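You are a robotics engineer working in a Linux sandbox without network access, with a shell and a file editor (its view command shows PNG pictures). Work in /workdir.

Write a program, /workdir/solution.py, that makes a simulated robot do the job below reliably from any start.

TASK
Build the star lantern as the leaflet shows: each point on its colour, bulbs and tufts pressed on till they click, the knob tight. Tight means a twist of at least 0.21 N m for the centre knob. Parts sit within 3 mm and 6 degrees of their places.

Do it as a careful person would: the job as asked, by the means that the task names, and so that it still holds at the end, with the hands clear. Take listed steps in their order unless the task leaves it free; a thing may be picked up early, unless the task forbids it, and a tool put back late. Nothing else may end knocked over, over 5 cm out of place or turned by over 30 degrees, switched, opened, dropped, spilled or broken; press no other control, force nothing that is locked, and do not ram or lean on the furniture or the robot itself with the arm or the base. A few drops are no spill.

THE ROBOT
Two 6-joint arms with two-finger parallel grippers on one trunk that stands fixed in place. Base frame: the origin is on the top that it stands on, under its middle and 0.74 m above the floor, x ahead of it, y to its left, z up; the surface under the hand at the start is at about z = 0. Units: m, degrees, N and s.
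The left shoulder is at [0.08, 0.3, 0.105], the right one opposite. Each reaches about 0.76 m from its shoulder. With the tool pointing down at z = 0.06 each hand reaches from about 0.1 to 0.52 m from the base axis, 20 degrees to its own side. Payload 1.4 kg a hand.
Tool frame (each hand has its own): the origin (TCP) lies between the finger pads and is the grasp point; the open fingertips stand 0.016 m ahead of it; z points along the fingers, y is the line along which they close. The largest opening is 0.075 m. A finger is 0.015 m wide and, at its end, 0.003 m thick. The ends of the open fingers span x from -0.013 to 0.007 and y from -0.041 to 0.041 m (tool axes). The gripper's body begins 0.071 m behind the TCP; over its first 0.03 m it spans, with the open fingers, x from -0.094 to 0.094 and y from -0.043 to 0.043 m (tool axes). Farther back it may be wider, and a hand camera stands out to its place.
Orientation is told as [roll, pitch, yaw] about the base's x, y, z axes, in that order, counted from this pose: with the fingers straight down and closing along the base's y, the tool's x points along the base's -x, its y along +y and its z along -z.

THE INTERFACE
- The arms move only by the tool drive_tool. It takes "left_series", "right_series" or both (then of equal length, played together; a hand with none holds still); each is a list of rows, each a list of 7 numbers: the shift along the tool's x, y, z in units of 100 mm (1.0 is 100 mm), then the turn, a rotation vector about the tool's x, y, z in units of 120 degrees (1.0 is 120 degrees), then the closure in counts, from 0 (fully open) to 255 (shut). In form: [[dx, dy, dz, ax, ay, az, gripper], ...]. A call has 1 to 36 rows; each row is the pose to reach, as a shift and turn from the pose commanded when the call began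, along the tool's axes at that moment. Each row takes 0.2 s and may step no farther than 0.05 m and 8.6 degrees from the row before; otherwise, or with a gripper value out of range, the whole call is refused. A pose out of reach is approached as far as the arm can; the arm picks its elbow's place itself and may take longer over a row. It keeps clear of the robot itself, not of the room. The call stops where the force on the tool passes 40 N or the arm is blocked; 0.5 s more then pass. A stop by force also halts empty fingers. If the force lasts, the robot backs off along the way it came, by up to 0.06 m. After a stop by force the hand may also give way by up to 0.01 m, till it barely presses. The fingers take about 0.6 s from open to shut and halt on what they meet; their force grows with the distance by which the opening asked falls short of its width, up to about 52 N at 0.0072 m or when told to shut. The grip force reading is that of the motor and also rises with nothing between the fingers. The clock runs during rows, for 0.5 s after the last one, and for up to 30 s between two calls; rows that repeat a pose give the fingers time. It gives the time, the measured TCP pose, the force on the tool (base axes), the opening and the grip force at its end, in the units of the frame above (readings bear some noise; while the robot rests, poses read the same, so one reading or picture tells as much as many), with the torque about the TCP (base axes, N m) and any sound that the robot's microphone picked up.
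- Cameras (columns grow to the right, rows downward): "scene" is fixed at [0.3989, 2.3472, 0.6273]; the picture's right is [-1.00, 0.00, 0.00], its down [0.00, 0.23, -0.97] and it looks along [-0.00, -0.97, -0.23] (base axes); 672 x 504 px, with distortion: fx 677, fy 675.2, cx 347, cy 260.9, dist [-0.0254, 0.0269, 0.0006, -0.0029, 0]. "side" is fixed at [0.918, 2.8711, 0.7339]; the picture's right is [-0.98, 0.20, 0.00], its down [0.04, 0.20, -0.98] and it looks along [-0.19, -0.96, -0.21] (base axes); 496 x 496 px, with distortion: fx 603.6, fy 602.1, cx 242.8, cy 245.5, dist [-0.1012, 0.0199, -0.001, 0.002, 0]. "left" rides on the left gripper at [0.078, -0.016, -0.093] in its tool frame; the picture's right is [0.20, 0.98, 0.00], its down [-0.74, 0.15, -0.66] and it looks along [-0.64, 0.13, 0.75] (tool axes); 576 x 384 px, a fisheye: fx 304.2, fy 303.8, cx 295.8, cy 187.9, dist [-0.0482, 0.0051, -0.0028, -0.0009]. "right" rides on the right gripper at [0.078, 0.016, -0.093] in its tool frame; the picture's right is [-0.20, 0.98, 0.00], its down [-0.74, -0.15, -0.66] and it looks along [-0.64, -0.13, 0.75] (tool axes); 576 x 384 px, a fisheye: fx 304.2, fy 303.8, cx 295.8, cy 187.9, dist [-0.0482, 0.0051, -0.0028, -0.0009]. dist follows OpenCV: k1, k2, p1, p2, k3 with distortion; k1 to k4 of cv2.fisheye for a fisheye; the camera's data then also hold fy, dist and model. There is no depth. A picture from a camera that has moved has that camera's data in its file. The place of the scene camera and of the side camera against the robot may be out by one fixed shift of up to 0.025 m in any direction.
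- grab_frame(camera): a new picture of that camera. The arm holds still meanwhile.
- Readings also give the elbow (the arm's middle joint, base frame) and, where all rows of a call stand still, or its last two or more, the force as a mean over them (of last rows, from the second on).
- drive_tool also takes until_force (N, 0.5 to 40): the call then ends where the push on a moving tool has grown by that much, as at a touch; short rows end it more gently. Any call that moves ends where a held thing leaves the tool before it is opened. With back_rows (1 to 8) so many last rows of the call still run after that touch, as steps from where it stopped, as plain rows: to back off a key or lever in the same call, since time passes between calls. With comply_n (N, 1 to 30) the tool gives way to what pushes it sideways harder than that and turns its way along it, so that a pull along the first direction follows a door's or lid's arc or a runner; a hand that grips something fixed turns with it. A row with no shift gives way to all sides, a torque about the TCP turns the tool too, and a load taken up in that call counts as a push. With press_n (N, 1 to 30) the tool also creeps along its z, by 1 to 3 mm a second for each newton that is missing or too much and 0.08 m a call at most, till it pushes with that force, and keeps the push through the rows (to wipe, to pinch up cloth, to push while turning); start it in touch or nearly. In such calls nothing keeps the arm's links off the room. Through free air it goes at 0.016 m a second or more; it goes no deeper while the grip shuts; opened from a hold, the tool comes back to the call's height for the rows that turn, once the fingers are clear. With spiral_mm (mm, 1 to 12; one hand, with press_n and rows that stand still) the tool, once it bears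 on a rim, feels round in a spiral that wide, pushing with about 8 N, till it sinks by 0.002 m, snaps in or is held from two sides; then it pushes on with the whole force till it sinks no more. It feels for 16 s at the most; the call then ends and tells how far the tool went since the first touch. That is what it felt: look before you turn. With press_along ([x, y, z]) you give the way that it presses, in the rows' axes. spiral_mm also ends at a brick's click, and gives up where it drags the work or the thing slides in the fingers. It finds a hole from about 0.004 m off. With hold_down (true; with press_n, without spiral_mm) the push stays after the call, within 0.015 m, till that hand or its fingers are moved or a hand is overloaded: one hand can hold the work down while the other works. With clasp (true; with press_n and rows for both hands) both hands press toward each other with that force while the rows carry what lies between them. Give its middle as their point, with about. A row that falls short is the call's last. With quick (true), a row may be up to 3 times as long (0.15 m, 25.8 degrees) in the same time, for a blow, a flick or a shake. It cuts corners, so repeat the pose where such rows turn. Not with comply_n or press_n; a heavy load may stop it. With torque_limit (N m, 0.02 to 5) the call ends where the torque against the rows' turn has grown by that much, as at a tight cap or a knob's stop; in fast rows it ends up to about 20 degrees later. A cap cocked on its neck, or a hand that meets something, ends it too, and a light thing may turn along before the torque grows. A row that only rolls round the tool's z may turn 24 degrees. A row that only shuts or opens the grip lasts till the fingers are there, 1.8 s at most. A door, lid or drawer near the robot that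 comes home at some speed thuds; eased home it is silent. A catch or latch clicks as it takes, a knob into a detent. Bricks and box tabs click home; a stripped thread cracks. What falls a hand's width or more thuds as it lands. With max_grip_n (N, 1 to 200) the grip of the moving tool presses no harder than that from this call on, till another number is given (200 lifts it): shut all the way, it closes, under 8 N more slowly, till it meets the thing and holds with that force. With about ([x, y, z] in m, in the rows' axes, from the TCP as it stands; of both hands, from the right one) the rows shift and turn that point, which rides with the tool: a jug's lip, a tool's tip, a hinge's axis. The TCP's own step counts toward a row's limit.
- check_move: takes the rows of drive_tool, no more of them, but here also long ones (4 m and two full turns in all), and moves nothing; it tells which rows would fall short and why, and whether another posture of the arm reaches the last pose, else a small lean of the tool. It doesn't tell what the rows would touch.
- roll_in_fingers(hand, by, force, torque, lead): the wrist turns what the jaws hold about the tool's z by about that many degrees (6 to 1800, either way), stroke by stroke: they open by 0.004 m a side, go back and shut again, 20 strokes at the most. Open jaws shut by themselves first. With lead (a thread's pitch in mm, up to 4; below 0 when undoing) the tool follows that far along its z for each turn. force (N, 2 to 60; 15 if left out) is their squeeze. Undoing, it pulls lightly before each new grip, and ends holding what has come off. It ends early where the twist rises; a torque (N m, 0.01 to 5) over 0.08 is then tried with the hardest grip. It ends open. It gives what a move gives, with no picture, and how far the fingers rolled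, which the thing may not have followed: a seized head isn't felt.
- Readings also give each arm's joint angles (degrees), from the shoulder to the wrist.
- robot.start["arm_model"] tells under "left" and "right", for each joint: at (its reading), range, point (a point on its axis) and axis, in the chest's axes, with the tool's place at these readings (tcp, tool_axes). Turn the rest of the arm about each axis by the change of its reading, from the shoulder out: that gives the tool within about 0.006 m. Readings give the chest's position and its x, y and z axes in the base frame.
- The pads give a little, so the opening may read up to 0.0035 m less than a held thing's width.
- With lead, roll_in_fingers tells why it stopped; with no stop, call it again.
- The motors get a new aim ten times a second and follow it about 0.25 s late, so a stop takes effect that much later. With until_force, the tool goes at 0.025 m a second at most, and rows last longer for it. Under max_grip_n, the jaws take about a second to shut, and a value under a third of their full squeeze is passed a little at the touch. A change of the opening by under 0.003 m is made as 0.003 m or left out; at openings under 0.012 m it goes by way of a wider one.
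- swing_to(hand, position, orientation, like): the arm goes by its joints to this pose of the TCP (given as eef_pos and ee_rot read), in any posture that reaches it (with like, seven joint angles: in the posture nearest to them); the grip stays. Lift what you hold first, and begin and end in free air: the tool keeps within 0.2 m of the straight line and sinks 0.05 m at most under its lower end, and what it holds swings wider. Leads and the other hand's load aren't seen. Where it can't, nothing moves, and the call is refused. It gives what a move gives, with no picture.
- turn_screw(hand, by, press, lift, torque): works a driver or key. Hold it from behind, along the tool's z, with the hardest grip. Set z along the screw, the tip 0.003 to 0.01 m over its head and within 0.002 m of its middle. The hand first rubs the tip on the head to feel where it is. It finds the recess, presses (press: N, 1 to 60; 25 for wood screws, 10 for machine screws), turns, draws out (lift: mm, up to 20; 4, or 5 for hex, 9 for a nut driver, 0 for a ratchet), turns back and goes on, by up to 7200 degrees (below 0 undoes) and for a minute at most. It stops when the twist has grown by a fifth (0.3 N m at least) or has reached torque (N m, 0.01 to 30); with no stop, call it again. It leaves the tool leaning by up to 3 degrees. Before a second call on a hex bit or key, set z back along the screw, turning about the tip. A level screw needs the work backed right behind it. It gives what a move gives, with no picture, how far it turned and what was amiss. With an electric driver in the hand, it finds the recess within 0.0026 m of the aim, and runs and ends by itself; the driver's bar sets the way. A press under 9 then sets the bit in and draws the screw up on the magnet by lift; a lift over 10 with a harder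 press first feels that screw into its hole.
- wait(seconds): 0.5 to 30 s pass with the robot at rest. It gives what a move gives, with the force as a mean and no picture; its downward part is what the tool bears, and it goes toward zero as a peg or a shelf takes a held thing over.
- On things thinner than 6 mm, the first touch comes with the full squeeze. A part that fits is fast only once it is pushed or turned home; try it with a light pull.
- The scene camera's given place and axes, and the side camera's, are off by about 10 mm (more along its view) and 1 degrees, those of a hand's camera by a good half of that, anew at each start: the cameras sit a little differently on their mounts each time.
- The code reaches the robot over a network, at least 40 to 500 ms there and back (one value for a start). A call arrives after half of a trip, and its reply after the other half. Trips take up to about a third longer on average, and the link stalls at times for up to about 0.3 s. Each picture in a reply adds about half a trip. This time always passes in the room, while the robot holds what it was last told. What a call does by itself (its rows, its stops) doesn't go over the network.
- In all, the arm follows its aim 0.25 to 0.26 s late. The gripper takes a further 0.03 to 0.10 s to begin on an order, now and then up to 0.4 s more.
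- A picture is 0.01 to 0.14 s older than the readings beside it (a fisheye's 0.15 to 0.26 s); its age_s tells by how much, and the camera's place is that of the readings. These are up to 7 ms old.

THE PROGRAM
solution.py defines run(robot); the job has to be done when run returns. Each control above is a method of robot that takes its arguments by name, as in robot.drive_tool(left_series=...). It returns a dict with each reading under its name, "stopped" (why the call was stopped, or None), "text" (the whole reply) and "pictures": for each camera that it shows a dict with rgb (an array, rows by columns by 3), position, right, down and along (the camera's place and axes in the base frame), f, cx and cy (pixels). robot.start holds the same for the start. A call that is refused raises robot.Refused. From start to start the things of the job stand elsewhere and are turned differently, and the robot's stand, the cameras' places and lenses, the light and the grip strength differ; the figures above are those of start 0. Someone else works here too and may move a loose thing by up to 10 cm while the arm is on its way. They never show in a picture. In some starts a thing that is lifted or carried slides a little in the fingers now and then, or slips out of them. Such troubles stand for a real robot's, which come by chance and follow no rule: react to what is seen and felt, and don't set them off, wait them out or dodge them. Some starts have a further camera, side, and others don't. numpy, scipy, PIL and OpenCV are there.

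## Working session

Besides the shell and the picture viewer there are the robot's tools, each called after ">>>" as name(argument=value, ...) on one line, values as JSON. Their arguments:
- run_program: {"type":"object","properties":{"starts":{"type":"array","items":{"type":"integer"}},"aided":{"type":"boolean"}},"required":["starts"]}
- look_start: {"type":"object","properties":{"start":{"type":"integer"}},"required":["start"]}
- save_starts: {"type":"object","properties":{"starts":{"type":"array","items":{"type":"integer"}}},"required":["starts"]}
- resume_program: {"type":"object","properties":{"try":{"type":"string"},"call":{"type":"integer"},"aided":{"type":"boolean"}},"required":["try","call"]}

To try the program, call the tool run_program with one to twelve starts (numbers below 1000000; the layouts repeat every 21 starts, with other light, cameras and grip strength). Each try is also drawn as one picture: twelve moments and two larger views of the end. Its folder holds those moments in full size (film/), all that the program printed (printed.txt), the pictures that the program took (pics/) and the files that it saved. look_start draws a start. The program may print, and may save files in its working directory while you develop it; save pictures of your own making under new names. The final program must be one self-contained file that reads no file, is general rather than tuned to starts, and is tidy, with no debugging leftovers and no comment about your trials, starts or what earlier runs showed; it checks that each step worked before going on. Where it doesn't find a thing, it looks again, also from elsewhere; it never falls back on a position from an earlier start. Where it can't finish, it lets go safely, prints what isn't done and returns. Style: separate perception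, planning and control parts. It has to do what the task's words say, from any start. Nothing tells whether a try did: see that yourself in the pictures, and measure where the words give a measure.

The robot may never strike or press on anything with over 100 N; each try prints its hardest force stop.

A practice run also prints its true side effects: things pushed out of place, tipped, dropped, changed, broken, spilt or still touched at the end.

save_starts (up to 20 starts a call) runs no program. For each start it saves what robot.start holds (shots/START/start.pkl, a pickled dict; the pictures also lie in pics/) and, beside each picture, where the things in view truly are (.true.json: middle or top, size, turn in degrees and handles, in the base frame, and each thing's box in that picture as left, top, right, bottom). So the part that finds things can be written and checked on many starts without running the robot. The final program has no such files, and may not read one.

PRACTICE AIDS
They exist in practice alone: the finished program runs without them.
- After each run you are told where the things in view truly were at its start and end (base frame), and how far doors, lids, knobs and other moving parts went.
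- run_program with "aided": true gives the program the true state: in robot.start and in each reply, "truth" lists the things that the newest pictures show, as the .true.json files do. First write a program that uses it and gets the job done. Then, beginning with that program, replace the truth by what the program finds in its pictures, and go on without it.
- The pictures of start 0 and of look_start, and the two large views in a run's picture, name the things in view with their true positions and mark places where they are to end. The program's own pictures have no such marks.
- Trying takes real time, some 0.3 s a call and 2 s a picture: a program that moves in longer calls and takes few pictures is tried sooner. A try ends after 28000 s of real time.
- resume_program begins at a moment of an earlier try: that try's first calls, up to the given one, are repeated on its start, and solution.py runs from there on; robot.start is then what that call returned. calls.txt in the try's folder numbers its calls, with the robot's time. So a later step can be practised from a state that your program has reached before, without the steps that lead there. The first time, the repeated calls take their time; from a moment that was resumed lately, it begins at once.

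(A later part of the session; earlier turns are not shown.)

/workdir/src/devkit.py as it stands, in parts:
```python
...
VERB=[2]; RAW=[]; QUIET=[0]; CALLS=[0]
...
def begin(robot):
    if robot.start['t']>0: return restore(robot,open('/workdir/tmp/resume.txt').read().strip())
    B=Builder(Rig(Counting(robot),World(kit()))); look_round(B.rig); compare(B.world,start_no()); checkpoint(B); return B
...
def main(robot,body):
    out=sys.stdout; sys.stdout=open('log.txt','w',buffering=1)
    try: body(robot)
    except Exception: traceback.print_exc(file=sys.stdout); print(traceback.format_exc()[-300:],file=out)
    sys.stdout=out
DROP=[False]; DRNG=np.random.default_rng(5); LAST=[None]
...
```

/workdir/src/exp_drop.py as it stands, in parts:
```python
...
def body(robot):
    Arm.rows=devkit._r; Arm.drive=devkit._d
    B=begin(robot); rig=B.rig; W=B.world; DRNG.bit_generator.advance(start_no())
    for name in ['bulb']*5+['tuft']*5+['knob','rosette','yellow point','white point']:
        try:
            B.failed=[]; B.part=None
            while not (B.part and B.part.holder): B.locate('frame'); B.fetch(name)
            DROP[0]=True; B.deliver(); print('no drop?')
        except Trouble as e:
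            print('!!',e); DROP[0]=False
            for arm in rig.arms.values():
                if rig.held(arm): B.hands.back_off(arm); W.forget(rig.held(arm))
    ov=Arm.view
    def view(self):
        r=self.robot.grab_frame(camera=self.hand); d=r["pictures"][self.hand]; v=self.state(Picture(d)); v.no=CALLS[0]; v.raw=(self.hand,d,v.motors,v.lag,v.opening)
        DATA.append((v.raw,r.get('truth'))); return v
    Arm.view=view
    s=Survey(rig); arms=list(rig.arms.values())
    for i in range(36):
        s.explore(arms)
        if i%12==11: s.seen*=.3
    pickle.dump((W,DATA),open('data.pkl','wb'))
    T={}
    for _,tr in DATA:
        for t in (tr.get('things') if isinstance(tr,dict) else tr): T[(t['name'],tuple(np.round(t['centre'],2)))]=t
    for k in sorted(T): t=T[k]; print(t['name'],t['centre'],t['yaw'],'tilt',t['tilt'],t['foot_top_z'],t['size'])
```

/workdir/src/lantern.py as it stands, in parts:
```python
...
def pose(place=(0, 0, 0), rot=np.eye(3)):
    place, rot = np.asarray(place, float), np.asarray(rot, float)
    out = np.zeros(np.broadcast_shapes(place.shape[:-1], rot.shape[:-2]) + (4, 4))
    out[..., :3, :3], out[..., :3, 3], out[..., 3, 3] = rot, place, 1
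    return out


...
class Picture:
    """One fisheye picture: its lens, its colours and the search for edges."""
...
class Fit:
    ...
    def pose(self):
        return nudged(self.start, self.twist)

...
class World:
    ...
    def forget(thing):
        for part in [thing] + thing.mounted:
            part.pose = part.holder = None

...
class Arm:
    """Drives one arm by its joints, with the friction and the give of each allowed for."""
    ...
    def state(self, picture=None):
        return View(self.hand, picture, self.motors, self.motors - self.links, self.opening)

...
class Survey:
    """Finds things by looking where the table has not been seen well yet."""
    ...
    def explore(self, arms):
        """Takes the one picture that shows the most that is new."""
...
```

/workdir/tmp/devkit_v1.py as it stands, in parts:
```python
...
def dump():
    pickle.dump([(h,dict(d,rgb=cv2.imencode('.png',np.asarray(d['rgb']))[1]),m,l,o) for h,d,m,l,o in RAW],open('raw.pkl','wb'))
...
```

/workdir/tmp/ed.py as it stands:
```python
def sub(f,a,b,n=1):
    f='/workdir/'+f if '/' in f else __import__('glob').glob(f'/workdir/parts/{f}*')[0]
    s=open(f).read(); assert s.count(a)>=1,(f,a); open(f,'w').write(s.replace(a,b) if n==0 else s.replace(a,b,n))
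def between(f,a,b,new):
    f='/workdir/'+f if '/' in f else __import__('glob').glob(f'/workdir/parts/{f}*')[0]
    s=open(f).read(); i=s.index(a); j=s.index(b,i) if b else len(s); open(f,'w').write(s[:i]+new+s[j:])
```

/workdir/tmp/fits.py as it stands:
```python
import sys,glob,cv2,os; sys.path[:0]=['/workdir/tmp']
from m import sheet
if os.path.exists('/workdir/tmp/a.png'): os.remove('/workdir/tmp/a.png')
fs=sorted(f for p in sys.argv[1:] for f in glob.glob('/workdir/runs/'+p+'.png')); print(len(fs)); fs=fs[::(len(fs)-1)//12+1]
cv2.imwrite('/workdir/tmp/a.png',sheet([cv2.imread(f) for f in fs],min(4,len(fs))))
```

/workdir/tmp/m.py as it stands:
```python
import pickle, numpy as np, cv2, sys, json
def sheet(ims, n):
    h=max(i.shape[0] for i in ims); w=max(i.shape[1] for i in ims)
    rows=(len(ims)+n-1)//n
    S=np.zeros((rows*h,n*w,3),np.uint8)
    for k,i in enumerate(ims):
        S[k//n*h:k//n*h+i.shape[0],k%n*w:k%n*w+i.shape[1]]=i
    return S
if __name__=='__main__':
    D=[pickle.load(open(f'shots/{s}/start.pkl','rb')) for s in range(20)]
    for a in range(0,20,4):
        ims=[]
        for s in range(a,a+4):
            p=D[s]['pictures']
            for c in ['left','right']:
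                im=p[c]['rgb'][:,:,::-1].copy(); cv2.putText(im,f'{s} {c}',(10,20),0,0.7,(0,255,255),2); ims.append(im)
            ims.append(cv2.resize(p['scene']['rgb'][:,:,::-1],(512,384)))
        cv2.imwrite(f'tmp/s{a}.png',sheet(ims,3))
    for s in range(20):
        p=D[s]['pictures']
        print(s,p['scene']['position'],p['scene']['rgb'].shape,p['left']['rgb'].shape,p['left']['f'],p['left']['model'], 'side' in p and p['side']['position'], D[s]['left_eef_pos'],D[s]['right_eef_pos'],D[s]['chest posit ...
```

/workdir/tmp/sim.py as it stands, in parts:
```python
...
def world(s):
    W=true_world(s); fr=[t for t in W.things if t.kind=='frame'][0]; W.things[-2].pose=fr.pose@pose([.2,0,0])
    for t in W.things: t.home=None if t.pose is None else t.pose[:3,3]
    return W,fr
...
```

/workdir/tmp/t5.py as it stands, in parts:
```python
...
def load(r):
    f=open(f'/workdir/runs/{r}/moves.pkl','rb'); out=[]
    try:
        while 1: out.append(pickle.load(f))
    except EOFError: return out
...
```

```bash
cd /workdir && grep -h "SURVEY" runs/03[0-3]_*/log.txt | cut -c1-250; grep "==" runs/032_start25/log.txt | head -8; cat tmp/z.py; ls runs/033_start25 runs/033_start25/pics | head -60 | tr '\n' ' '
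```

```text
SURVEY leaflet [ 0.2  -0.03] 2, red point MISSING, whit 1, blue 1, gree 1, yell 1, rose 1, knob 2, tuft 1, tuft 1, tuft 1, tuft 2, tuft 113, bulb 1, bulb 2, bulb 2, bulb 43, bulb 2
SURVEY leaflet [0.2  0.02] 4, red  1, whit 0, blue 2, gree 2, yell 0, rose 1, knob 999, tuft 1, tuft 1, tuft 0, tuft 1, tuft 0, bulb 1, bulb 84, bulb 42, bulb 1, bulb 0
SURVEY leaflet [ 0.2 -0.1] 0, red  1, whit 2, blue 1, gree 2, yell 2, rose 2, knob 999, tuft 1, tuft 1, tuft 2, tuft 2, tuft 1, bulb 299, bulb 0, bulb 14, bulb 42, bulb 1
SURVEY leaflet [0.22 0.01] -3, red  2, whit 1, blue 2, gree 1, yell 2, rose 2, knob 2, tuft 1, tuft 2, tuft 2, tuft 1, tuft 1, bulb 999, bulb 999, bulb 999, bulb 999, bulb 999
SURVEY leaflet [0.19 0.01] 4, red  1, whit 3, blue 1, gree 1, yell 2, rose 4, knob 999, tuft 2, tuft 1, tuft 2, tuft 85, tuft 3, bulb 2, bulb 2, bulb 3, bulb 3, bulb 3
SURVEY leaflet [0.21 0.04] 2, red point MISSING, whit 1, blue 2, gree 2, yell 3, rose 2, knob 999, tuft 1, tuft 2, tuft 1, tuft 1, tuft 69, bulb 1, bulb 1, bulb 1, bulb 2, bulb 1
SURVEY leaflet [ 0.2 -0.1] -0, red  0, whit 2, blue 1, gree 1, yell 1, rose 1, knob 999, tuft 2, tuft 0, tuft 0, tuft 2, tuft 2, bulb 1, bulb 1, bulb 406, bulb 1, bulb 339
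SURVEY leaflet [0.23 0.01] -3, red  2, whit 2, blue 1, gree 2, yell 1, rose 4, knob 1, tuft 2, tuft 4, tuft 3, tuft 2, tuft 2, bulb 999, bulb 999, bulb 999, bulb 999, bulb 999
  == bulb left cost 2.10 pitch 15 [0.07 0.13]  @66
  == bulb left cost 2.20 pitch 25 [0.04 0.11]  @99
  == bulb right cost 3.60 pitch 35 [0.11 0.16]  @134
  == bulb left cost 2.20 pitch 10 [0.11 0.14]  @169
  == bulb left cost 2.20 pitch 10 [0.17 0.21]  @184
  == bulb left cost 3.20 pitch 15 [0.14 0.18]  @235
  == yellow point left cost 1.10 pitch 20 [ 0.32 -0.03]  @282
  == red point left cost 2.90 pitch 40 [0.63 0.35]  @315
import sys,glob,cv2,numpy as np; sys.path[:0]=['/workdir/tmp']
from m import sheet
run=sys.argv[1]; idx=eval(sys.argv[2]); x0,y0,w=eval(sys.argv[3]); n=int(sys.argv[4]); out=int(sys.argv[5]) if len(sys.argv)>5 else 380
fs=sorted(glob.glob(f'/workdir/runs/{run}/pics/*.png'),key=lambda f:int(f.split('/')[-1].split('_')[0])); ims=[]
for i in idx:
    im=cv2.imread(fs[i]); im=im if w==0 else im[y0:y0+w,x0:x0+w]; im=cv2.resize(im[::-1,::-1],None,fx=out/im.shape[1],fy=out/im.shape[1],interpolation=cv2.INTER_CUBIC)
    im=(255*(im/255)**.75).astype(np.uint8); cv2.putText(im,str(i),(3,14),0,.5,(0,255,255),1); ims.append(im)
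cv2.imwrite('/workdir/tmp/a.png',sheet(ims,n))
runs/033_start25: calls.txt case_0156_bulb.pkl case_0184_bulb.pkl case_0191_bulb.pkl case_0194_bulb.pkl case_0196_bulb.pkl case_0204_bulb.pkl case_0209_bulb.pkl case_0211_bulb.pkl case_0454_rosette.pkl case_0455_rosette.pkl ck66.pkl data.pkl film film.png fit_0156_bulb.png fit_0184_bulb.png fit_0191_bulb.png fit_0194_bulb.png fit_0196_bulb.png fit_0204_bulb.png fit_0209_bulb.png fit_0211_bulb.png fit_0454_rosette.png fit_0455_rosette.png log.txt moves.pkl pics printed.txt solution.py  runs/033_start25/pics: 000_left.json 000_left.png 000_right.json 000_right.png 000_scene.json 000_scene.png 000_side.json 000_side.png 001_left.json 001_left.png 002_right.json 002_right.png 008_left.json 008_left.png 010_left.json 010_left.png 014_left.json 014_left.png 017_left.json 017_left.png 020_left.json 020_left.png 024_right.json 024_right.png 027_right.json 027_right.png 030_right.json 
```

```bash
cd /workdir && python tmp/fits.py 'runs/033_start25/fit_0[12]*' && sed -n 30,60p runs/033_start25/log.txt | cut -c1-200; cat > tmp/t8.py <<'EOF'
import sys; sys.path[:0]=['/workdir/src']
from devkit import *
for p in sys.argv[1:]:
    B,_=pickle.load(open(p,'rb'))
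    for t in B.world.things: print(t.name, None if t.pose is None else t.pose[:3,3]*1000,end='; ')
    print()
EOF
python tmp/t8.py runs/033_start25/ck66.pkl runs/032_start25/ck65.pkl
```

```text
0
frame [482.2  174.72  -0.07]; leaflet [544.28 -35.46   0.04]; block [176.12  33.37   0.  ]; red point [634.6  352.07   0.14]; white point [ 277.12 -140.11    0.  ]; blue point [406.89 467.93  -0.  ]; green point [741.61 282.64  -0.02]; yellow point [321.51 -31.42  -0.01]; rosette [ 182.14 -208.61   -0.  ]; knob [ 47.23 -80.41  -0.  ]; tuft [300.09  89.93  -0.1 ]; tuft [ 107.55 -128.14   -0.03]; tuft [240.71  16.59  -0.03]; tuft [188.72  51.52   0.02]; tuft [116.71  53.67   0.01]; bulb [106.36 157.77   6.  ]; bulb [139.74 184.24   6.  ]; bulb [ 325.61 -184.73    6.  ]; bulb [173.21 210.1    5.99]; bulb [ 135.69 -200.5     6.  ]; 
frame [482.77 175.05  -0.01]; leaflet [544.89 -35.43   0.04]; block [115.    84.84   0.  ]; red point [633.97 352.77   0.17]; white point [ 278.31 -140.79    0.04]; blue point [406.73 467.95  -0.1 ]; green point [742.4  284.87  -0.06]; yellow point [322.98 -31.9   -0.05]; rosette [ 182.32 -210.04    0.02]; knob [ 48.38 -82.2    0.02]; tuft [301.03  90.22  -0.03]; tuft [ 109.64 -130.1    -0.01]; tuft [118.82  51.38  -0.03]; tuft [189.71  51.5   -0.  ]; tuft [241.29  14.65   0.  ]; bulb [ 244.95 -114.03    5.94]; bulb [ 74.18 131.3    6.  ]; bulb [108.07 143.87   6.02]; bulb [ 41.14 105.56   6.  ]; bulb [106.69 157.51   6.  ]; Traceback (most recent call last):
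  File "/workdir/tmp/fits.py", line 4, in <module>
    fs=sorted(f for p in sys.argv[1:] for f in glob.glob('/workdir/runs/'+p+'.png')); print(len(fs)); fs=fs[::(len(fs)-1)//12+1]
                                                                                                         ~~^^^^^^^^^^^^^^^^^^^^^
ValueError: slice step cannot be zero
```

View /workdir/tmp/a.png

```text
The path /workdir/tmp/a.png does not exist. Please provide a valid path.
```

```bash
cd /workdir && sed -i 's/sys._getframe(3).f_code.co_name==.travel./sys._getframe(4).f_code.co_name=="travel"/' src/devkit.py && cat > src/exp_survey.py <<'EOF'
from devkit import *
import devkit, copy
DATA=[]; MARK={}
def view(self):
    r=self.robot.grab_frame(camera=self.hand); d=r["pictures"][self.hand]; v=self.state(Picture(d)); v.no=CALLS[0]; v.raw=(self.hand,d,v.motors,v.lag,v.opening)
    tr=r.get('truth'); DATA.append((v.raw,tr.get('things') if isinstance(tr,dict) else tr)); return v
def body(robot):
    Arm.view=view; VERB[0]=1
    fs=Survey.find_small
    def find_small(self,things,arms,batches):
        MARK.update(world=copy.deepcopy(self.world),first=len(DATA),nviews=len(self.views))
        r=fs(self,things,arms,batches); MARK['last']=len(DATA)
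        while len(DATA)<MARK['first']+19: self.explore(arms)
        return r
    Survey.find_small=find_small
    B=begin(robot)
    pickle.dump((MARK,B.world,DATA),open('survey.pkl','wb'))
EOF
cat > solution.py <<'EOF'
import sys; sys.path[:0]=['/workdir/src']
import devkit, exp_survey
def run(robot): devkit.main(robot,exp_survey.body)
EOF
python -c "
import sys; sys.path[:0]=['src']
import exp_survey"; python tmp/fits.py '033_start25/fit_0[12]*'; df -h /workdir | tail -1
```

```text
8
/dev/vda        252G  4.0G   78G   5% /
```

View /workdir/tmp/a.png

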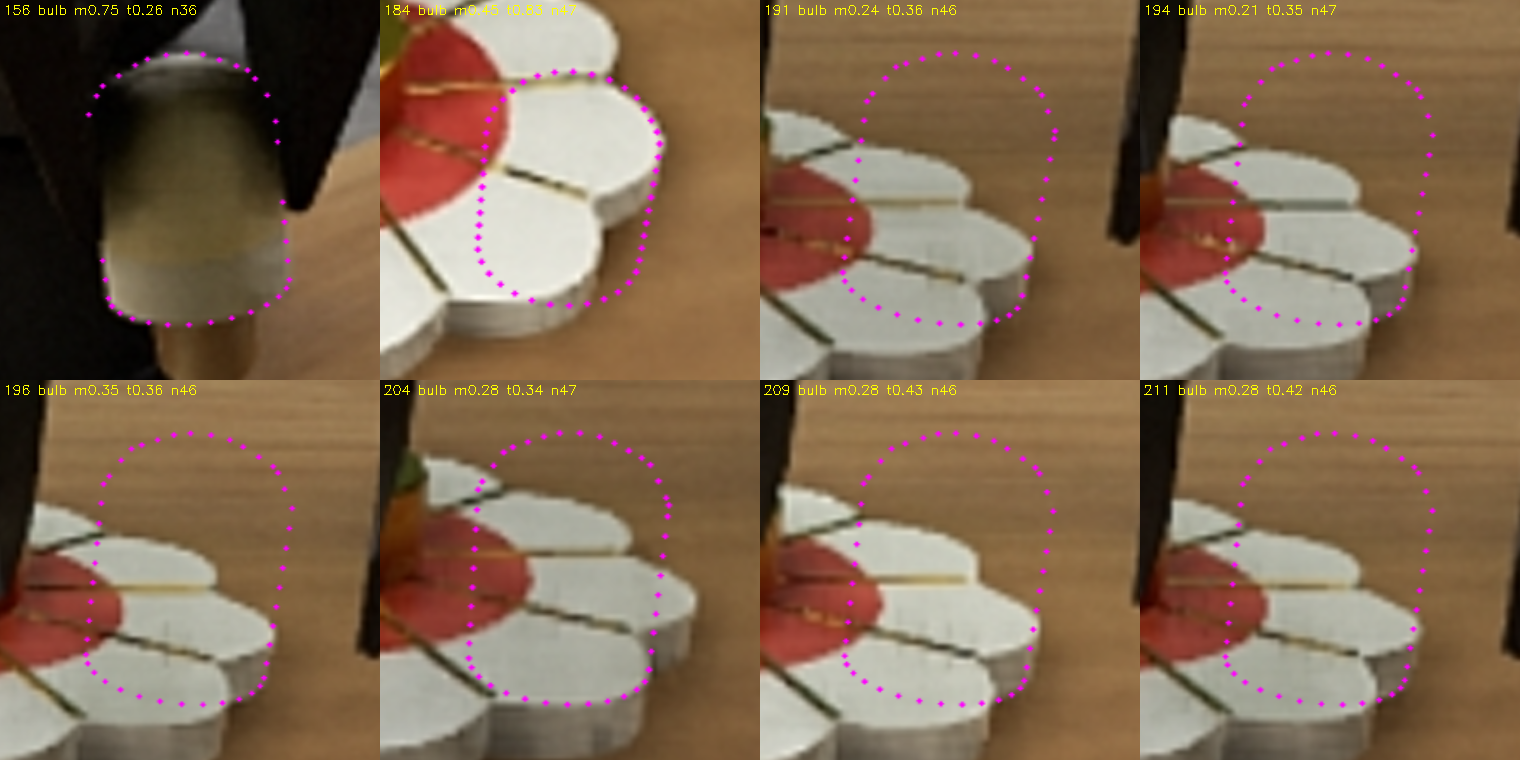

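>>> run_program(starts=[42,43,44,46,47,49,51,52,55,56,58,59], aided=true)

```text
start 42: the program ran to its end; ended at 195 s after 66 calls; force stops 0; side effects: none; picture: runs/034_start42/film.png
truly, at the start (base frame, m): star frame middle [0.471, 0.162, 0.039], turned -129.0 degrees; red star point middle [0.639, 0.358, 0.032], turned 45.0 degrees; yellow star point middle [0.35, -0.033, 0.032], turned -42.0 degrees; green star point middle [0.718, 0.282, 0.032], turned 49.0 degrees; blue star point middle [0.531, 0.47, 0.032], turned 47.0 degrees; white star point middle [0.303, -0.145, 0.032], turned -48.0 degrees; centre rosette middle [0.194, -0.241, 0.009], turned -152.0 degrees; lantern bulb middle [0.236, 0.254, 0.022], turned -132.0 degrees; lantern bulb middle [0.208, 0.222, 0.022], turned -132.0 degrees; lantern bulb middle [0.18, 0.191, 0.022], turned -132.0 degrees; lantern bulb middle [0.152, 0.16, 0.022], turned -132.0 degrees; lantern bulb middle [0.125, 0.128, 0.022], turned -132.0 degrees; tinsel tuft middle [0.264, 0.083, 0.014], turned -130.0 degrees; tinsel tuft middle [0.208, 0.046, 0.014], turned -111.0 degrees; tinsel tuft middle [0.239, -0.028, 0.014], turned -138.0 degrees; tinsel tuft middle [0.182, -0.13, 0.014], turned -134.0 degrees
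truly, at the end (base frame, m): star frame middle [0.471, 0.162, 0.039], turned -129.0 degrees; red star point middle [0.639, 0.358, 0.032], turned 45.0 degrees; yellow star point middle [0.35, -0.033, 0.032], turned -42.0 degrees; green star point middle [0.718, 0.282, 0.032], turned 49.0 degrees; blue star point middle [0.531, 0.47, 0.032], turned 47.0 degrees; white star point middle [0.303, -0.145, 0.032], turned -48.0 degrees; centre rosette middle [0.194, -0.241, 0.009], turned -152.0 degrees; lantern bulb middle [0.236, 0.254, 0.022], turned -132.0 degrees; lantern bulb middle [0.208, 0.222, 0.022], turned -132.0 degrees; lantern bulb middle [0.18, 0.191, 0.022], turned -132.0 degrees; lantern bulb middle [0.152, 0.16, 0.022], turned -132.0 degrees; lantern bulb middle [0.125, 0.128, 0.022], turned -132.0 degrees; tinsel tuft middle [0.264, 0.083, 0.014], turned -130.0 degrees; tinsel tuft middle [0.208, 0.046, 0.014], turned -111.0 degrees; tinsel tuft middle [0.239, -0.028, 0.014], turned -138.0 degrees; tinsel tuft middle [0.182, -0.13, 0.014], turned -134.0 degrees

start 43: the program ran to its end; ended at 185 s after 67 calls; force stops 0; side effects: none; picture: runs/034_start43/film.png
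truly, at the start (base frame, m): star frame middle [0.51, -0.065, 0.039], turned -179.0 degrees; red star point middle [0.786, -0.045, 0.032], turned 0.0 degrees; yellow star point middle [0.284, -0.149, 0.032], turned -86.0 degrees; green star point middle [0.765, -0.179, 0.032], turned 1.0 degrees; blue star point middle [0.741, 0.077, 0.032], turned 0.0 degrees; white star point middle [0.179, -0.225, 0.032], turned -96.0 degrees; centre rosette middle [0.066, -0.129, 0.009], turned 170.0 degrees; lantern bulb middle [0.313, 0.097, 0.022], turned 158.0 degrees; lantern bulb middle [0.274, 0.113, 0.022], turned 158.0 degrees; lantern bulb middle [0.236, 0.129, 0.022], turned 158.0 degrees; lantern bulb middle [0.197, 0.145, 0.022], turned 158.0 degrees; lantern bulb middle [0.158, 0.161, 0.022], turned 158.0 degrees; tinsel tuft middle [0.298, 0.024, 0.014], turned -151.0 degrees; tinsel tuft middle [0.234, 0.016, 0.014], turned -176.0 degrees; tinsel tuft middle [0.153, 0.041, 0.014], turned 168.0 degrees; tinsel tuft middle [0.154, -0.052, 0.014], turned 166.0 degrees
truly, at the end (base frame, m): star frame middle [0.51, -0.065, 0.039], turned -179.0 degrees; red star point middle [0.786, -0.045, 0.032], turned 0.0 degrees; yellow star point middle [0.284, -0.149, 0.032], turned -86.0 degrees; green star point middle [0.765, -0.179, 0.032], turned 1.0 degrees; blue star point middle [0.741, 0.077, 0.032], turned 0.0 degrees; white star point middle [0.179, -0.225, 0.032], turned -96.0 degrees; centre rosette middle [0.066, -0.129, 0.009], turned 170.0 degrees; lantern bulb middle [0.313, 0.097, 0.022], turned 158.0 degrees; lantern bulb middle [0.274, 0.113, 0.022], turned 158.0 degrees; lantern bulb middle [0.236, 0.129, 0.022], turned 158.0 degrees; lantern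 bulb middle [0.197, 0.145, 0.022], turned 158.0 degrees; lantern bulb middle [0.158, 0.161, 0.022], turned 158.0 degrees; tinsel tuft middle [0.298, 0.024, 0.014], turned -151.0 degrees; tinsel tuft middle [0.234, 0.016, 0.014], turned -176.0 degrees; tinsel tuft middle [0.153, 0.041, 0.014], turned 168.0 degrees; tinsel tuft middle [0.154, -0.052, 0.014], turned 166.0 degrees

start 44: the program ran to its end; ended at 194 s after 66 calls; force stops 0; side effects: none; picture: runs/034_start44/film.png
truly, at the start (base frame, m): star frame middle [0.475, 0.17, 0.039], turned -130.0 degrees; red star point middle [0.644, 0.362, 0.032], turned 40.0 degrees; yellow star point middle [0.36, -0.051, 0.032], turned -39.0 degrees; green star point middle [0.744, 0.295, 0.032], turned 54.0 degrees; blue star point middle [0.546, 0.474, 0.032], turned 44.0 degrees; white star point middle [0.299, -0.149, 0.032], turned -41.0 degrees; centre rosette middle [0.217, -0.249, 0.009], turned -120.0 degrees; lantern bulb middle [0.211, 0.133, 0.022], turned -159.0 degrees; lantern bulb middle [0.172, 0.118, 0.022], turned -159.0 degrees; lantern bulb middle [0.133, 0.103, 0.022], turned -159.0 degrees; lantern bulb middle [0.094, 0.087, 0.022], turned -159.0 degrees; lantern bulb middle [0.055, 0.072, 0.022], turned -159.0 degrees; tinsel tuft middle [0.272, 0.061, 0.014], turned -153.0 degrees; tinsel tuft middle [0.245, 0.004, 0.014], turned -136.0 degrees; tinsel tuft middle [0.193, -0.019, 0.014], turned -122.0 degrees; tinsel tuft middle [0.233, -0.064, 0.014], turned -99.0 degrees
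truly, at the end (base frame, m): star frame middle [0.475, 0.17, 0.039], turned -130.0 degrees; red star point middle [0.644, 0.362, 0.032], turned 40.0 degrees; yellow star point middle [0.36, -0.051, 0.032], turned -39.0 degrees; green star point middle [0.744, 0.295, 0.032], turned 54.0 degrees; blue star point middle [0.546, 0.474, 0.032], turned 44.0 degrees; white star point middle [0.299, -0.149, 0.032], turned -41.0 degrees; centre rosette middle [0.217, -0.249, 0.009], turned -120.0 degrees; lantern bulb middle [0.211, 0.133, 0.022], turned -159.0 degrees; lantern bulb middle [0.172, 0.118, 0.022], turned -159.0 degrees; lantern bulb middle [0.133, 0.103, 0.022], turned -159.0 degrees; lantern bulb middle [0.094, 0.087, 0.022], turned -159.0 degrees; lantern bulb middle [0.055, 0.072, 0.022], turned -159.0 degrees; tinsel tuft middle [0.272, 0.061, 0.014], turned -153.0 degrees; tinsel tuft middle [0.245, 0.004, 0.014], turned -136.0 degrees; tinsel tuft middle [0.193, -0.019, 0.014], turned -122.0 degrees; tinsel tuft middle [0.233, -0.064, 0.014], turned -99.0 degrees

start 46: the program ran to its end; ended at 192 s after 66 calls; force stops 0; side effects: none; picture: runs/034_start46/film.png
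truly, at the start (base frame, m): star frame middle [0.489, 0.174, 0.039], turned -137.0 degrees; red star point middle [0.648, 0.372, 0.032], turned 53.0 degrees; yellow star point middle [0.339, -0.039, 0.032], turned -41.0 degrees; green star point middle [0.755, 0.302, 0.032], turned 54.0 degrees; blue star point middle [0.421, 0.486, 0.032], turned 47.0 degrees; white star point middle [0.294, -0.148, 0.032], turned -43.0 degrees; centre rosette middle [0.185, -0.205, 0.009], turned -138.0 degrees; lantern bulb middle [0.176, 0.214, 0.022], turned -142.0 degrees; lantern bulb middle [0.143, 0.188, 0.022], turned -142.0 degrees; lantern bulb middle [0.109, 0.162, 0.022], turned -142.0 degrees; lantern bulb middle [0.076, 0.136, 0.022], turned -142.0 degrees; tinsel tuft middle [0.303, 0.095, 0.014], turned -104.0 degrees; tinsel tuft middle [0.192, 0.057, 0.014], turned -141.0 degrees; tinsel tuft middle [0.243, 0.02, 0.014], turned -109.0 degrees; tinsel tuft middle [0.121, 0.057, 0.014], turned -144.0 degrees; tinsel tuft middle [0.111, -0.125, 0.014], turned -131.0 degrees
truly, at the end (base frame, m): star frame middle [0.489, 0.174, 0.039], turned -137.0 degrees; red star point middle [0.648, 0.372, 0.032], turned 53.0 degrees; yellow star point middle [0.339, -0.039, 0.032], turned -41.0 degrees; green star point middle [0.755, 0.302, 0.032], turned 54.0 degrees; blue star point middle [0.421, 0.486, 0.032], turned 47.0 degrees; white star point middle [0.294, -0.148, 0.032], turned -43.0 degrees; centre rosette middle [0.185, -0.205, 0.009], turned -138.0 degrees; lantern bulb middle [0.176, 0.214, 0.022], turned -142.0 degrees; lantern bulb middle [0.143, 0.188, 0.022], turned -142.0 degrees; lantern bulb middle [0.109, 0.162, 0.022], turned -142.0 degrees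; lantern bulb middle [0.076, 0.136, 0.022], turned -142.0 degrees; lantern bulb middle [0.043, 0.11, 0.022], turned -142.0 degrees; tinsel tuft middle [0.303, 0.095, 0.014], turned -104.0 degrees; tinsel tuft middle [0.192, 0.057, 0.014], turned -141.0 degrees; tinsel tuft middle [0.243, 0.02, 0.014], turned -109.0 degrees; tinsel tuft middle [0.121, 0.057, 0.014], turned -144.0 degrees

start 47: the program ran to its end; ended at 205 s after 67 calls; force stops 0; side effects: none; picture: runs/034_start47/film.png
truly, at the start (base frame, m): star frame middle [0.36, 0.282, 0.039], turned -91.0 degrees; red star point middle [0.341, 0.603, 0.032], turned 78.0 degrees; yellow star point middle [0.466, 0.063, 0.032], turned -3.0 degrees; green star point middle [0.456, 0.603, 0.032], turned 98.0 degrees; blue star point middle [0.195, 0.527, 0.032], turned 103.0 degrees; white star point middle [0.518, -0.057, 0.032], turned 2.0 degrees; centre rosette middle [0.397, -0.169, 0.009], turned -98.0 degrees; lantern bulb middle [0.157, 0.079, 0.022], turned -109.0 degrees; lantern bulb middle [0.143, 0.04, 0.022], turned -109.0 degrees; lantern bulb middle [0.129, 0.0, 0.022], turned -109.0 degrees; lantern bulb middle [0.115, -0.04, 0.022], turned -109.0 degrees; tinsel tuft middle [0.264, 0.081, 0.014], turned -95.0 degrees; tinsel tuft middle [0.358, 0.092, 0.014], turned -112.0 degrees; tinsel tuft middle [0.387, -0.046, 0.014], turned -99.0 degrees; tinsel tuft middle [0.269, 0.033, 0.014], turned -87.0 degrees; tinsel tuft middle [0.216, -0.012, 0.014], turned -124.0 degrees
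truly, at the end (base frame, m): star frame middle [0.36, 0.282, 0.039], turned -91.0 degrees; red star point middle [0.341, 0.603, 0.032], turned 78.0 degrees; yellow star point middle [0.466, 0.063, 0.032], turned -3.0 degrees; green star point middle [0.456, 0.603, 0.032], turned 98.0 degrees; blue star point middle [0.195, 0.527, 0.032], turned 103.0 degrees; white star point middle [0.518, -0.057, 0.032], turned 2.0 degrees; centre rosette middle [0.397, -0.169, 0.009], turned -98.0 degrees; lantern bulb middle [0.157, 0.079, 0.022], turned -109.0 degrees; lantern bulb middle [0.143, 0.04, 0.022], turned -109.0 degrees; lantern bulb middle [0.129, 0.0, 0.022], turned -109.0 degrees; lantern bulb middle [0.115, -0.04, 0.022], turned -109.0 degrees; lantern bulb middle [0.102, -0.079, 0.022], turned -109.0 degrees; tinsel tuft middle [0.264, 0.081, 0.014], turned -95.0 degrees; tinsel tuft middle [0.358, 0.092, 0.014], turned -112.0 degrees; tinsel tuft middle [0.387, -0.046, 0.014], turned -99.0 degrees; tinsel tuft middle [0.269, 0.033, 0.014], turned -87.0 degrees

start 49: the program ran to its end; ended at 252 s after 86 calls; force stops 0; side effects: none; picture: runs/034_start49/film.png
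truly, at the start (base frame, m): star frame middle [0.466, 0.185, 0.039], turned -132.0 degrees; red star point middle [0.636, 0.367, 0.032], turned 49.0 degrees; yellow star point middle [0.379, -0.041, 0.032], turned -50.0 degrees; green star point middle [0.734, 0.285, 0.032], turned 50.0 degrees; blue star point middle [0.578, 0.484, 0.032], turned 56.0 degrees; white star point middle [0.304, -0.154, 0.032], turned -42.0 degrees; centre rosette middle [0.185, -0.232, 0.009], turned -120.0 degrees; lantern bulb middle [0.182, 0.159, 0.022], turned -109.0 degrees; lantern bulb middle [0.168, 0.119, 0.022], turned -109.0 degrees; lantern bulb middle [0.154, 0.079, 0.022], turned -109.0 degrees; lantern bulb middle [0.141, 0.04, 0.022], turned -109.0 degrees; lantern bulb middle [0.127, 0.0, 0.022], turned -109.0 degrees; tinsel tuft middle [0.284, 0.055, 0.014], turned -141.0 degrees; tinsel tuft middle [0.24, -0.044, 0.014], turned -126.0 degrees; tinsel tuft middle [0.235, 0.024, 0.014], turned -127.0 degrees; tinsel tuft middle [0.195, -0.084, 0.014], turned -135.0 degrees
truly, at the end (base frame, m): star frame middle [0.466, 0.185, 0.039], turned -132.0 degrees; red star point middle [0.636, 0.367, 0.032], turned 49.0 degrees; yellow star point middle [0.362, -0.09, 0.032], turned -50.0 degrees; green star point middle [0.734, 0.285, 0.032], turned 50.0 degrees; blue star point middle [0.578, 0.484, 0.032], turned 56.0 degrees; white star point middle [0.304, -0.154, 0.032], turned -42.0 degrees; centre rosette middle [0.185, -0.232, 0.009], turned -120.0 degrees; lantern bulb middle [0.182, 0.159, 0.022], turned -109.0 degrees; lantern bulb middle [0.168, 0.119, 0.022], turned -109.0 degrees; lantern bulb middle [0.154, 0.079, 0.022], turned -109.0 degrees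; lantern bulb middle [0.141, 0.04, 0.022], turned -109.0 degrees; lantern bulb middle [0.127, 0.0, 0.022], turned -109.0 degrees; tinsel tuft middle [0.284, 0.055, 0.014], turned -141.0 degrees; tinsel tuft middle [0.24, -0.044, 0.014], turned -126.0 degrees; tinsel tuft middle [0.235, 0.024, 0.014], turned -127.0 degrees; tinsel tuft middle [0.195, -0.084, 0.014], turned -135.0 degrees

start 51: the program ran to its end; ended at 211 s after 77 calls; force stops 0; side effects: none; picture: runs/034_start51/film.png
truly, at the start (base frame, m): star frame middle [0.536, -0.028, 0.039], turned 177.0 degrees; red star point middle [0.791, 0.003, 0.032], turned 4.0 degrees; yellow star point middle [0.321, -0.068, 0.032], turned -93.0 degrees; green star point middle [0.789, -0.109, 0.032], turned 4.0 degrees; blue star point middle [0.781, 0.17, 0.032], turned -15.0 degrees; white star point middle [0.203, -0.065, 0.032], turned -81.0 degrees; lantern bulb middle [0.328, 0.162, 0.022], turned 166.0 degrees; lantern bulb middle [0.287, 0.173, 0.022], turned 166.0 degrees; lantern bulb middle [0.246, 0.183, 0.022], turned 166.0 degrees; lantern bulb middle [0.206, 0.194, 0.022], turned 166.0 degrees; lantern bulb middle [0.165, 0.204, 0.022], turned 166.0 degrees; tinsel tuft middle [0.336, 0.053, 0.014], turned 164.0 degrees; tinsel tuft middle [0.285, 0.086, 0.014], turned 161.0 degrees; tinsel tuft middle [0.233, 0.048, 0.014], turned -172.0 degrees; tinsel tuft middle [0.121, -0.022, 0.014], turned -179.0 degrees; tinsel tuft middle [0.153, 0.059, 0.014], turned -156.0 degrees
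truly, at the end (base frame, m): star frame middle [0.536, -0.028, 0.039], turned 177.0 degrees; red star point middle [0.791, 0.003, 0.032], turned 4.0 degrees; yellow star point middle [0.321, -0.068, 0.032], turned -93.0 degrees; green star point middle [0.789, -0.109, 0.032], turned 4.0 degrees; blue star point middle [0.781, 0.17, 0.032], turned -15.0 degrees; white star point middle [0.203, -0.065, 0.032], turned -81.0 degrees; centre rosette middle [0.078, -0.133, 0.009], turned 175.0 degrees; lantern bulb middle [0.328, 0.162, 0.022], turned 166.0 degrees; lantern bulb middle [0.287, 0.173, 0.022], turned 166.0 degrees; lantern bulb middle [0.246, 0.183, 0.022], turned 166.0 degrees; lantern bulb middle [0.206, 0.194, 0.022], turned 166.0 degrees; lantern bulb middle [0.165, 0.204, 0.022], turned 166.0 degrees; tinsel tuft middle [0.336, 0.053, 0.014], turned 164.0 degrees; tinsel tuft middle [0.285, 0.086, 0.014], turned 161.0 degrees; tinsel tuft middle [0.233, 0.048, 0.014], turned -172.0 degrees; tinsel tuft middle [0.121, -0.022, 0.014], turned -179.0 degrees

start 52: the program ran to its end; ended at 200 s after 69 calls; force stops 0; side effects: none; picture: runs/034_start52/film.png
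truly, at the start (base frame, m): star frame middle [0.292, 0.361, 0.039], turned -85.0 degrees; red star point middle [0.295, 0.608, 0.032], turned 95.0 degrees; yellow star point middle [0.389, 0.116, 0.032], turned -10.0 degrees; green star point middle [0.436, 0.617, 0.032], turned 87.0 degrees; blue star point middle [0.188, 0.663, 0.032], turned 97.0 degrees; white star point middle [0.424, -0.004, 0.032], turned -3.0 degrees; centre rosette middle [0.404, -0.122, 0.009], turned -119.0 degrees; lantern bulb middle [0.082, 0.134, 0.022], turned -75.0 degrees; lantern bulb middle [0.093, 0.094, 0.022], turned -75.0 degrees; lantern bulb middle [0.104, 0.053, 0.022], turned -75.0 degrees; lantern bulb middle [0.114, 0.013, 0.022], turned -75.0 degrees; lantern bulb middle [0.125, -0.028, 0.022], turned -75.0 degrees; tinsel tuft middle [0.23, 0.142, 0.014], turned -64.0 degrees; tinsel tuft middle [0.289, 0.152, 0.014], turned -87.0 degrees; tinsel tuft middle [0.221, 0.083, 0.014], turned -97.0 degrees; tinsel tuft middle [0.238, 0.013, 0.014], turned -100.0 degrees
truly, at the end (base frame, m): star frame middle [0.275, 0.313, 0.039], turned -84.0 degrees; red star point middle [0.295, 0.608, 0.032], turned 95.0 degrees; yellow star point middle [0.389, 0.116, 0.032], turned -10.0 degrees; green star point middle [0.436, 0.617, 0.032], turned 87.0 degrees; blue star point middle [0.188, 0.663, 0.032], turned 97.0 degrees; white star point middle [0.424, -0.004, 0.032], turned -3.0 degrees; centre rosette middle [0.404, -0.122, 0.009], turned -119.0 degrees; lantern bulb middle [0.082, 0.134, 0.022], turned -75.0 degrees; lantern bulb middle [0.093, 0.094, 0.022], turned -75.0 degrees; lantern bulb middle [0.104, 0.053, 0.022], turned -75.0 degrees; lantern bulb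 middle [0.114, 0.013, 0.022], turned -75.0 degrees; lantern bulb middle [0.125, -0.028, 0.022], turned -75.0 degrees; tinsel tuft middle [0.23, 0.142, 0.014], turned -64.0 degrees; tinsel tuft middle [0.289, 0.152, 0.014], turned -87.0 degrees; tinsel tuft middle [0.221, 0.083, 0.014], turned -97.0 degrees; tinsel tuft middle [0.238, 0.013, 0.014], turned -100.0 degrees

start 55: the program ran to its end; ended at 216 s after 75 calls; force stops 0; side effects: none; picture: runs/034_start55/film.png
truly, at the start (base frame, m): star frame middle [0.43, 0.185, 0.039], turned -135.0 degrees; red star point middle [0.627, 0.355, 0.032], turned 50.0 degrees; yellow star point middle [0.41, -0.091, 0.032], turned -48.0 degrees; green star point middle [0.728, 0.297, 0.032], turned 50.0 degrees; blue star point middle [0.525, 0.491, 0.032], turned 31.0 degrees; white star point middle [0.275, -0.119, 0.032], turned -53.0 degrees; centre rosette middle [0.169, -0.229, 0.009], turned -138.0 degrees; lantern bulb middle [0.204, 0.079, 0.022], turned -152.0 degrees; lantern bulb middle [0.167, 0.059, 0.022], turned -152.0 degrees; lantern bulb middle [0.13, 0.039, 0.022], turned -152.0 degrees; lantern bulb middle [0.093, 0.019, 0.022], turned -152.0 degrees; tinsel tuft middle [0.285, 0.066, 0.014], turned -123.0 degrees; tinsel tuft middle [0.279, -0.009, 0.014], turned -136.0 degrees; tinsel tuft middle [0.218, -0.031, 0.014], turned -140.0 degrees; tinsel tuft middle [0.185, -0.065, 0.014], turned -136.0 degrees; tinsel tuft middle [0.104, -0.101, 0.014], turned -143.0 degrees
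truly, at the end (base frame, m): star frame middle [0.43, 0.185, 0.039], turned -135.0 degrees; red star point middle [0.627, 0.355, 0.032], turned 50.0 degrees; yellow star point middle [0.41, -0.091, 0.032], turned -48.0 degrees; green star point middle [0.728, 0.297, 0.032], turned 50.0 degrees; blue star point middle [0.525, 0.491, 0.032], turned 31.0 degrees; white star point middle [0.215, -0.156, 0.032], turned -58.0 degrees; centre rosette middle [0.169, -0.229, 0.009], turned -138.0 degrees; lantern bulb middle [0.241, 0.099, 0.022], turned -152.0 degrees; lantern bulb middle [0.204, 0.079, 0.022], turned -152.0 degrees; lantern bulb middle [0.167, 0.059, 0.022], turned -152.0 degrees; lantern bulb middle [0.13, 0.039, 0.022], turned -152.0 degrees; lantern bulb middle [0.093, 0.019, 0.022], turned -152.0 degrees; tinsel tuft middle [0.285, 0.066, 0.014], turned -123.0 degrees; tinsel tuft middle [0.279, -0.009, 0.014], turned -136.0 degrees; tinsel tuft middle [0.218, -0.031, 0.014], turned -140.0 degrees; tinsel tuft middle [0.185, -0.065, 0.014], turned -136.0 degrees

start 56: the program ran to its end; ended at 219 s after 85 calls; force stops 0; side effects: none; picture: runs/034_start56/film.png
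truly, at the start (base frame, m): star frame middle [0.298, 0.363, 0.039], turned -91.0 degrees; red star point middle [0.29, 0.613, 0.032], turned 96.0 degrees; yellow star point middle [0.389, 0.147, 0.032], turned -1.0 degrees; green star point middle [0.458, 0.635, 0.032], turned 69.0 degrees; blue star point middle [0.171, 0.614, 0.032], turned 103.0 degrees; white star point middle [0.356, 0.019, 0.032], turned 0.0 degrees; centre rosette middle [0.406, -0.125, 0.009], turned -73.0 degrees; lantern bulb middle [0.114, 0.145, 0.022], turned -83.0 degrees; lantern bulb middle [0.119, 0.103, 0.022], turned -83.0 degrees; lantern bulb middle [0.124, 0.061, 0.022], turned -83.0 degrees; lantern bulb middle [0.129, 0.019, 0.022], turned -83.0 degrees; lantern bulb middle [0.133, -0.022, 0.022], turned -83.0 degrees; tinsel tuft middle [0.265, 0.181, 0.014], turned -91.0 degrees; tinsel tuft middle [0.248, 0.113, 0.014], turned -111.0 degrees; tinsel tuft middle [0.245, 0.023, 0.014], turned -78.0 degrees; tinsel tuft middle [0.215, -0.029, 0.014], turned -107.0 degrees
truly, at the end (base frame, m): star frame middle [0.298, 0.363, 0.039], turned -91.0 degrees; red star point middle [0.29, 0.613, 0.032], turned 96.0 degrees; yellow star point middle [0.389, 0.147, 0.032], turned -1.0 degrees; green star point middle [0.458, 0.635, 0.032], turned 69.0 degrees; blue star point middle [0.171, 0.614, 0.032], turned 103.0 degrees; white star point middle [0.356, 0.019, 0.032], turned 0.0 degrees; centre rosette middle [0.406, -0.125, 0.009], turned -73.0 degrees; lantern bulb middle [0.114, 0.145, 0.022], turned -83.0 degrees; lantern bulb middle [0.119, 0.103, 0.022], turned -83.0 degrees; lantern bulb middle [0.124, 0.061, 0.022], turned -83.0 degrees; lantern bulb middle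 [0.129, 0.019, 0.022], turned -83.0 degrees; lantern bulb middle [0.133, -0.022, 0.022], turned -83.0 degrees; tinsel tuft middle [0.265, 0.181, 0.014], turned -91.0 degrees; tinsel tuft middle [0.248, 0.113, 0.014], turned -111.0 degrees; tinsel tuft middle [0.245, 0.023, 0.014], turned -78.0 degrees; tinsel tuft middle [0.215, -0.029, 0.014], turned -107.0 degrees

start 58: the program ran to its end; ended at 229 s after 89 calls; force stops 0; side effects: none; picture: runs/034_start58/film.png
truly, at the start (base frame, m): star frame middle [0.482, -0.041, 0.039], turned 179.0 degrees; red star point middle [0.789, -0.043, 0.032], turned 5.0 degrees; yellow star point middle [0.265, -0.116, 0.032], turned -98.0 degrees; green star point middle [0.761, -0.168, 0.032], turned -3.0 degrees; blue star point middle [0.757, 0.083, 0.032], turned -2.0 degrees; white star point middle [0.146, -0.122, 0.032], turned -91.0 degrees; centre rosette middle [0.038, -0.117, 0.009], turned 169.0 degrees; lantern bulb middle [0.357, 0.162, 0.022], turned 163.0 degrees; lantern bulb middle [0.317, 0.175, 0.022], turned 163.0 degrees; lantern bulb middle [0.277, 0.187, 0.022], turned 163.0 degrees; lantern bulb middle [0.236, 0.2, 0.022], turned 163.0 degrees; lantern bulb middle [0.196, 0.212, 0.022], turned 163.0 degrees; tinsel tuft middle [0.286, 0.031, 0.014], turned 165.0 degrees; tinsel tuft middle [0.23, 0.052, 0.014], turned -167.0 degrees; tinsel tuft middle [0.222, 0.005, 0.014], turned 171.0 degrees; tinsel tuft middle [0.172, 0.094, 0.014], turned -155.0 degrees
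truly, at the end (base frame, m): star frame middle [0.482, -0.041, 0.039], turned 179.0 degrees; red star point middle [0.789, -0.043, 0.032], turned 5.0 degrees; yellow star point middle [0.265, -0.116, 0.032], turned -98.0 degrees; green star point middle [0.761, -0.168, 0.032], turned -3.0 degrees; blue star point middle [0.757, 0.083, 0.032], turned -2.0 degrees; white star point middle [0.146, -0.122, 0.032], turned -91.0 degrees; centre rosette middle [0.038, -0.117, 0.009], turned 169.0 degrees; lantern bulb middle [0.357, 0.162, 0.022], turned 163.0 degrees; lantern bulb middle [0.317, 0.175, 0.022], turned 163.0 degrees; lantern bulb middle [0.277, 0.187, 0.022], turned 163.0 degrees; lantern bulb middle [0.236, 0.2, 0.022], turned 163.0 degrees; lantern bulb middle [0.196, 0.212, 0.022], turned 163.0 degrees; tinsel tuft middle [0.286, 0.031, 0.014], turned 165.0 degrees; tinsel tuft middle [0.23, 0.052, 0.014], turned -167.0 degrees; tinsel tuft middle [0.222, 0.005, 0.014], turned 171.0 degrees; tinsel tuft middle [0.172, 0.094, 0.014], turned -155.0 degrees

start 59: the program ran to its end; ended at 192 s after 66 calls; force stops 0; side effects: none; picture: runs/034_start59/film.png
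truly, at the start (base frame, m): star frame middle [0.453, 0.193, 0.039], turned -136.0 degrees; red star point middle [0.618, 0.364, 0.032], turned 42.0 degrees; yellow star point middle [0.392, -0.067, 0.032], turned -52.0 degrees; green star point middle [0.739, 0.31, 0.032], turned 46.0 degrees; blue star point middle [0.534, 0.46, 0.032], turned 56.0 degrees; white star point middle [0.308, -0.142, 0.032], turned -40.0 degrees; centre rosette middle [0.151, -0.208, 0.009], turned -161.0 degrees; lantern bulb middle [0.234, 0.254, 0.022], turned -134.0 degrees; lantern bulb middle [0.205, 0.224, 0.022], turned -134.0 degrees; lantern bulb middle [0.176, 0.194, 0.022], turned -134.0 degrees; lantern bulb middle [0.146, 0.164, 0.022], turned -134.0 degrees; lantern bulb middle [0.117, 0.134, 0.022], turned -134.0 degrees; tinsel tuft middle [0.272, 0.105, 0.014], turned -172.0 degrees; tinsel tuft middle [0.189, 0.074, 0.014], turned -131.0 degrees; tinsel tuft middle [0.251, 0.047, 0.014], turned -147.0 degrees; tinsel tuft middle [0.174, -0.063, 0.014], turned -113.0 degrees
truly, at the end (base frame, m): star frame middle [0.453, 0.193, 0.039], turned -136.0 degrees; red star point middle [0.618, 0.364, 0.032], turned 42.0 degrees; yellow star point middle [0.392, -0.067, 0.032], turned -52.0 degrees; green star point middle [0.739, 0.31, 0.032], turned 46.0 degrees; blue star point middle [0.534, 0.46, 0.032], turned 56.0 degrees; white star point middle [0.308, -0.142, 0.032], turned -40.0 degrees; centre rosette middle [0.151, -0.208, 0.009], turned -161.0 degrees; lantern bulb middle [0.234, 0.254, 0.022], turned -134.0 degrees; lantern bulb middle [0.205, 0.224, 0.022], turned -134.0 degrees; lantern bulb middle [0.176, 0.194, 0.022], turned -134.0 degrees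; lantern bulb middle [0.146, 0.164, 0.022], turned -134.0 degrees; lantern bulb middle [0.117, 0.134, 0.022], turned -134.0 degrees; tinsel tuft middle [0.272, 0.105, 0.014], turned -172.0 degrees; tinsel tuft middle [0.189, 0.074, 0.014], turned -131.0 degrees; tinsel tuft middle [0.251, 0.047, 0.014], turned -147.0 degrees; tinsel tuft middle [0.174, -0.063, 0.014], turned -113.0 degrees
```

```bash
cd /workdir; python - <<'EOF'
import sys; sys.path[:0]=['tmp']
from ed import *
sub('src/exp_drop.py',"""        except Trouble as e:
            print('!!',e); DROP[0]=False""","""        except Trouble as e:
            print('!!',e); DROP[0]=False
            if e.doubted: W.forget(e.doubted)""")
sub('src/exp_drop.py',"        s.explore(arms)\n","        with suppress(Trouble): s.explore(arms)\n")
sub('src/exp_drop.py',"    B=begin(robot);","    VERB[0]=1; B=begin(robot);")
EOF
cat > solution.py <<'EOF'
import sys; sys.path[:0]=['/workdir/src']
import devkit, exp_drop
def run(robot): devkit.main(robot,exp_drop.body)
EOF
grep -n "_getframe" src/devkit.py | cut -c1-200
```

```text
99:    free=sys._getframe(2).f_code.co_name
118:    if DROP[0] is True and len(rows)>7 and any(t.holder==self.hand for t in self.world.things) and sys._getframe(4).f_code.co_name=="travel":
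```

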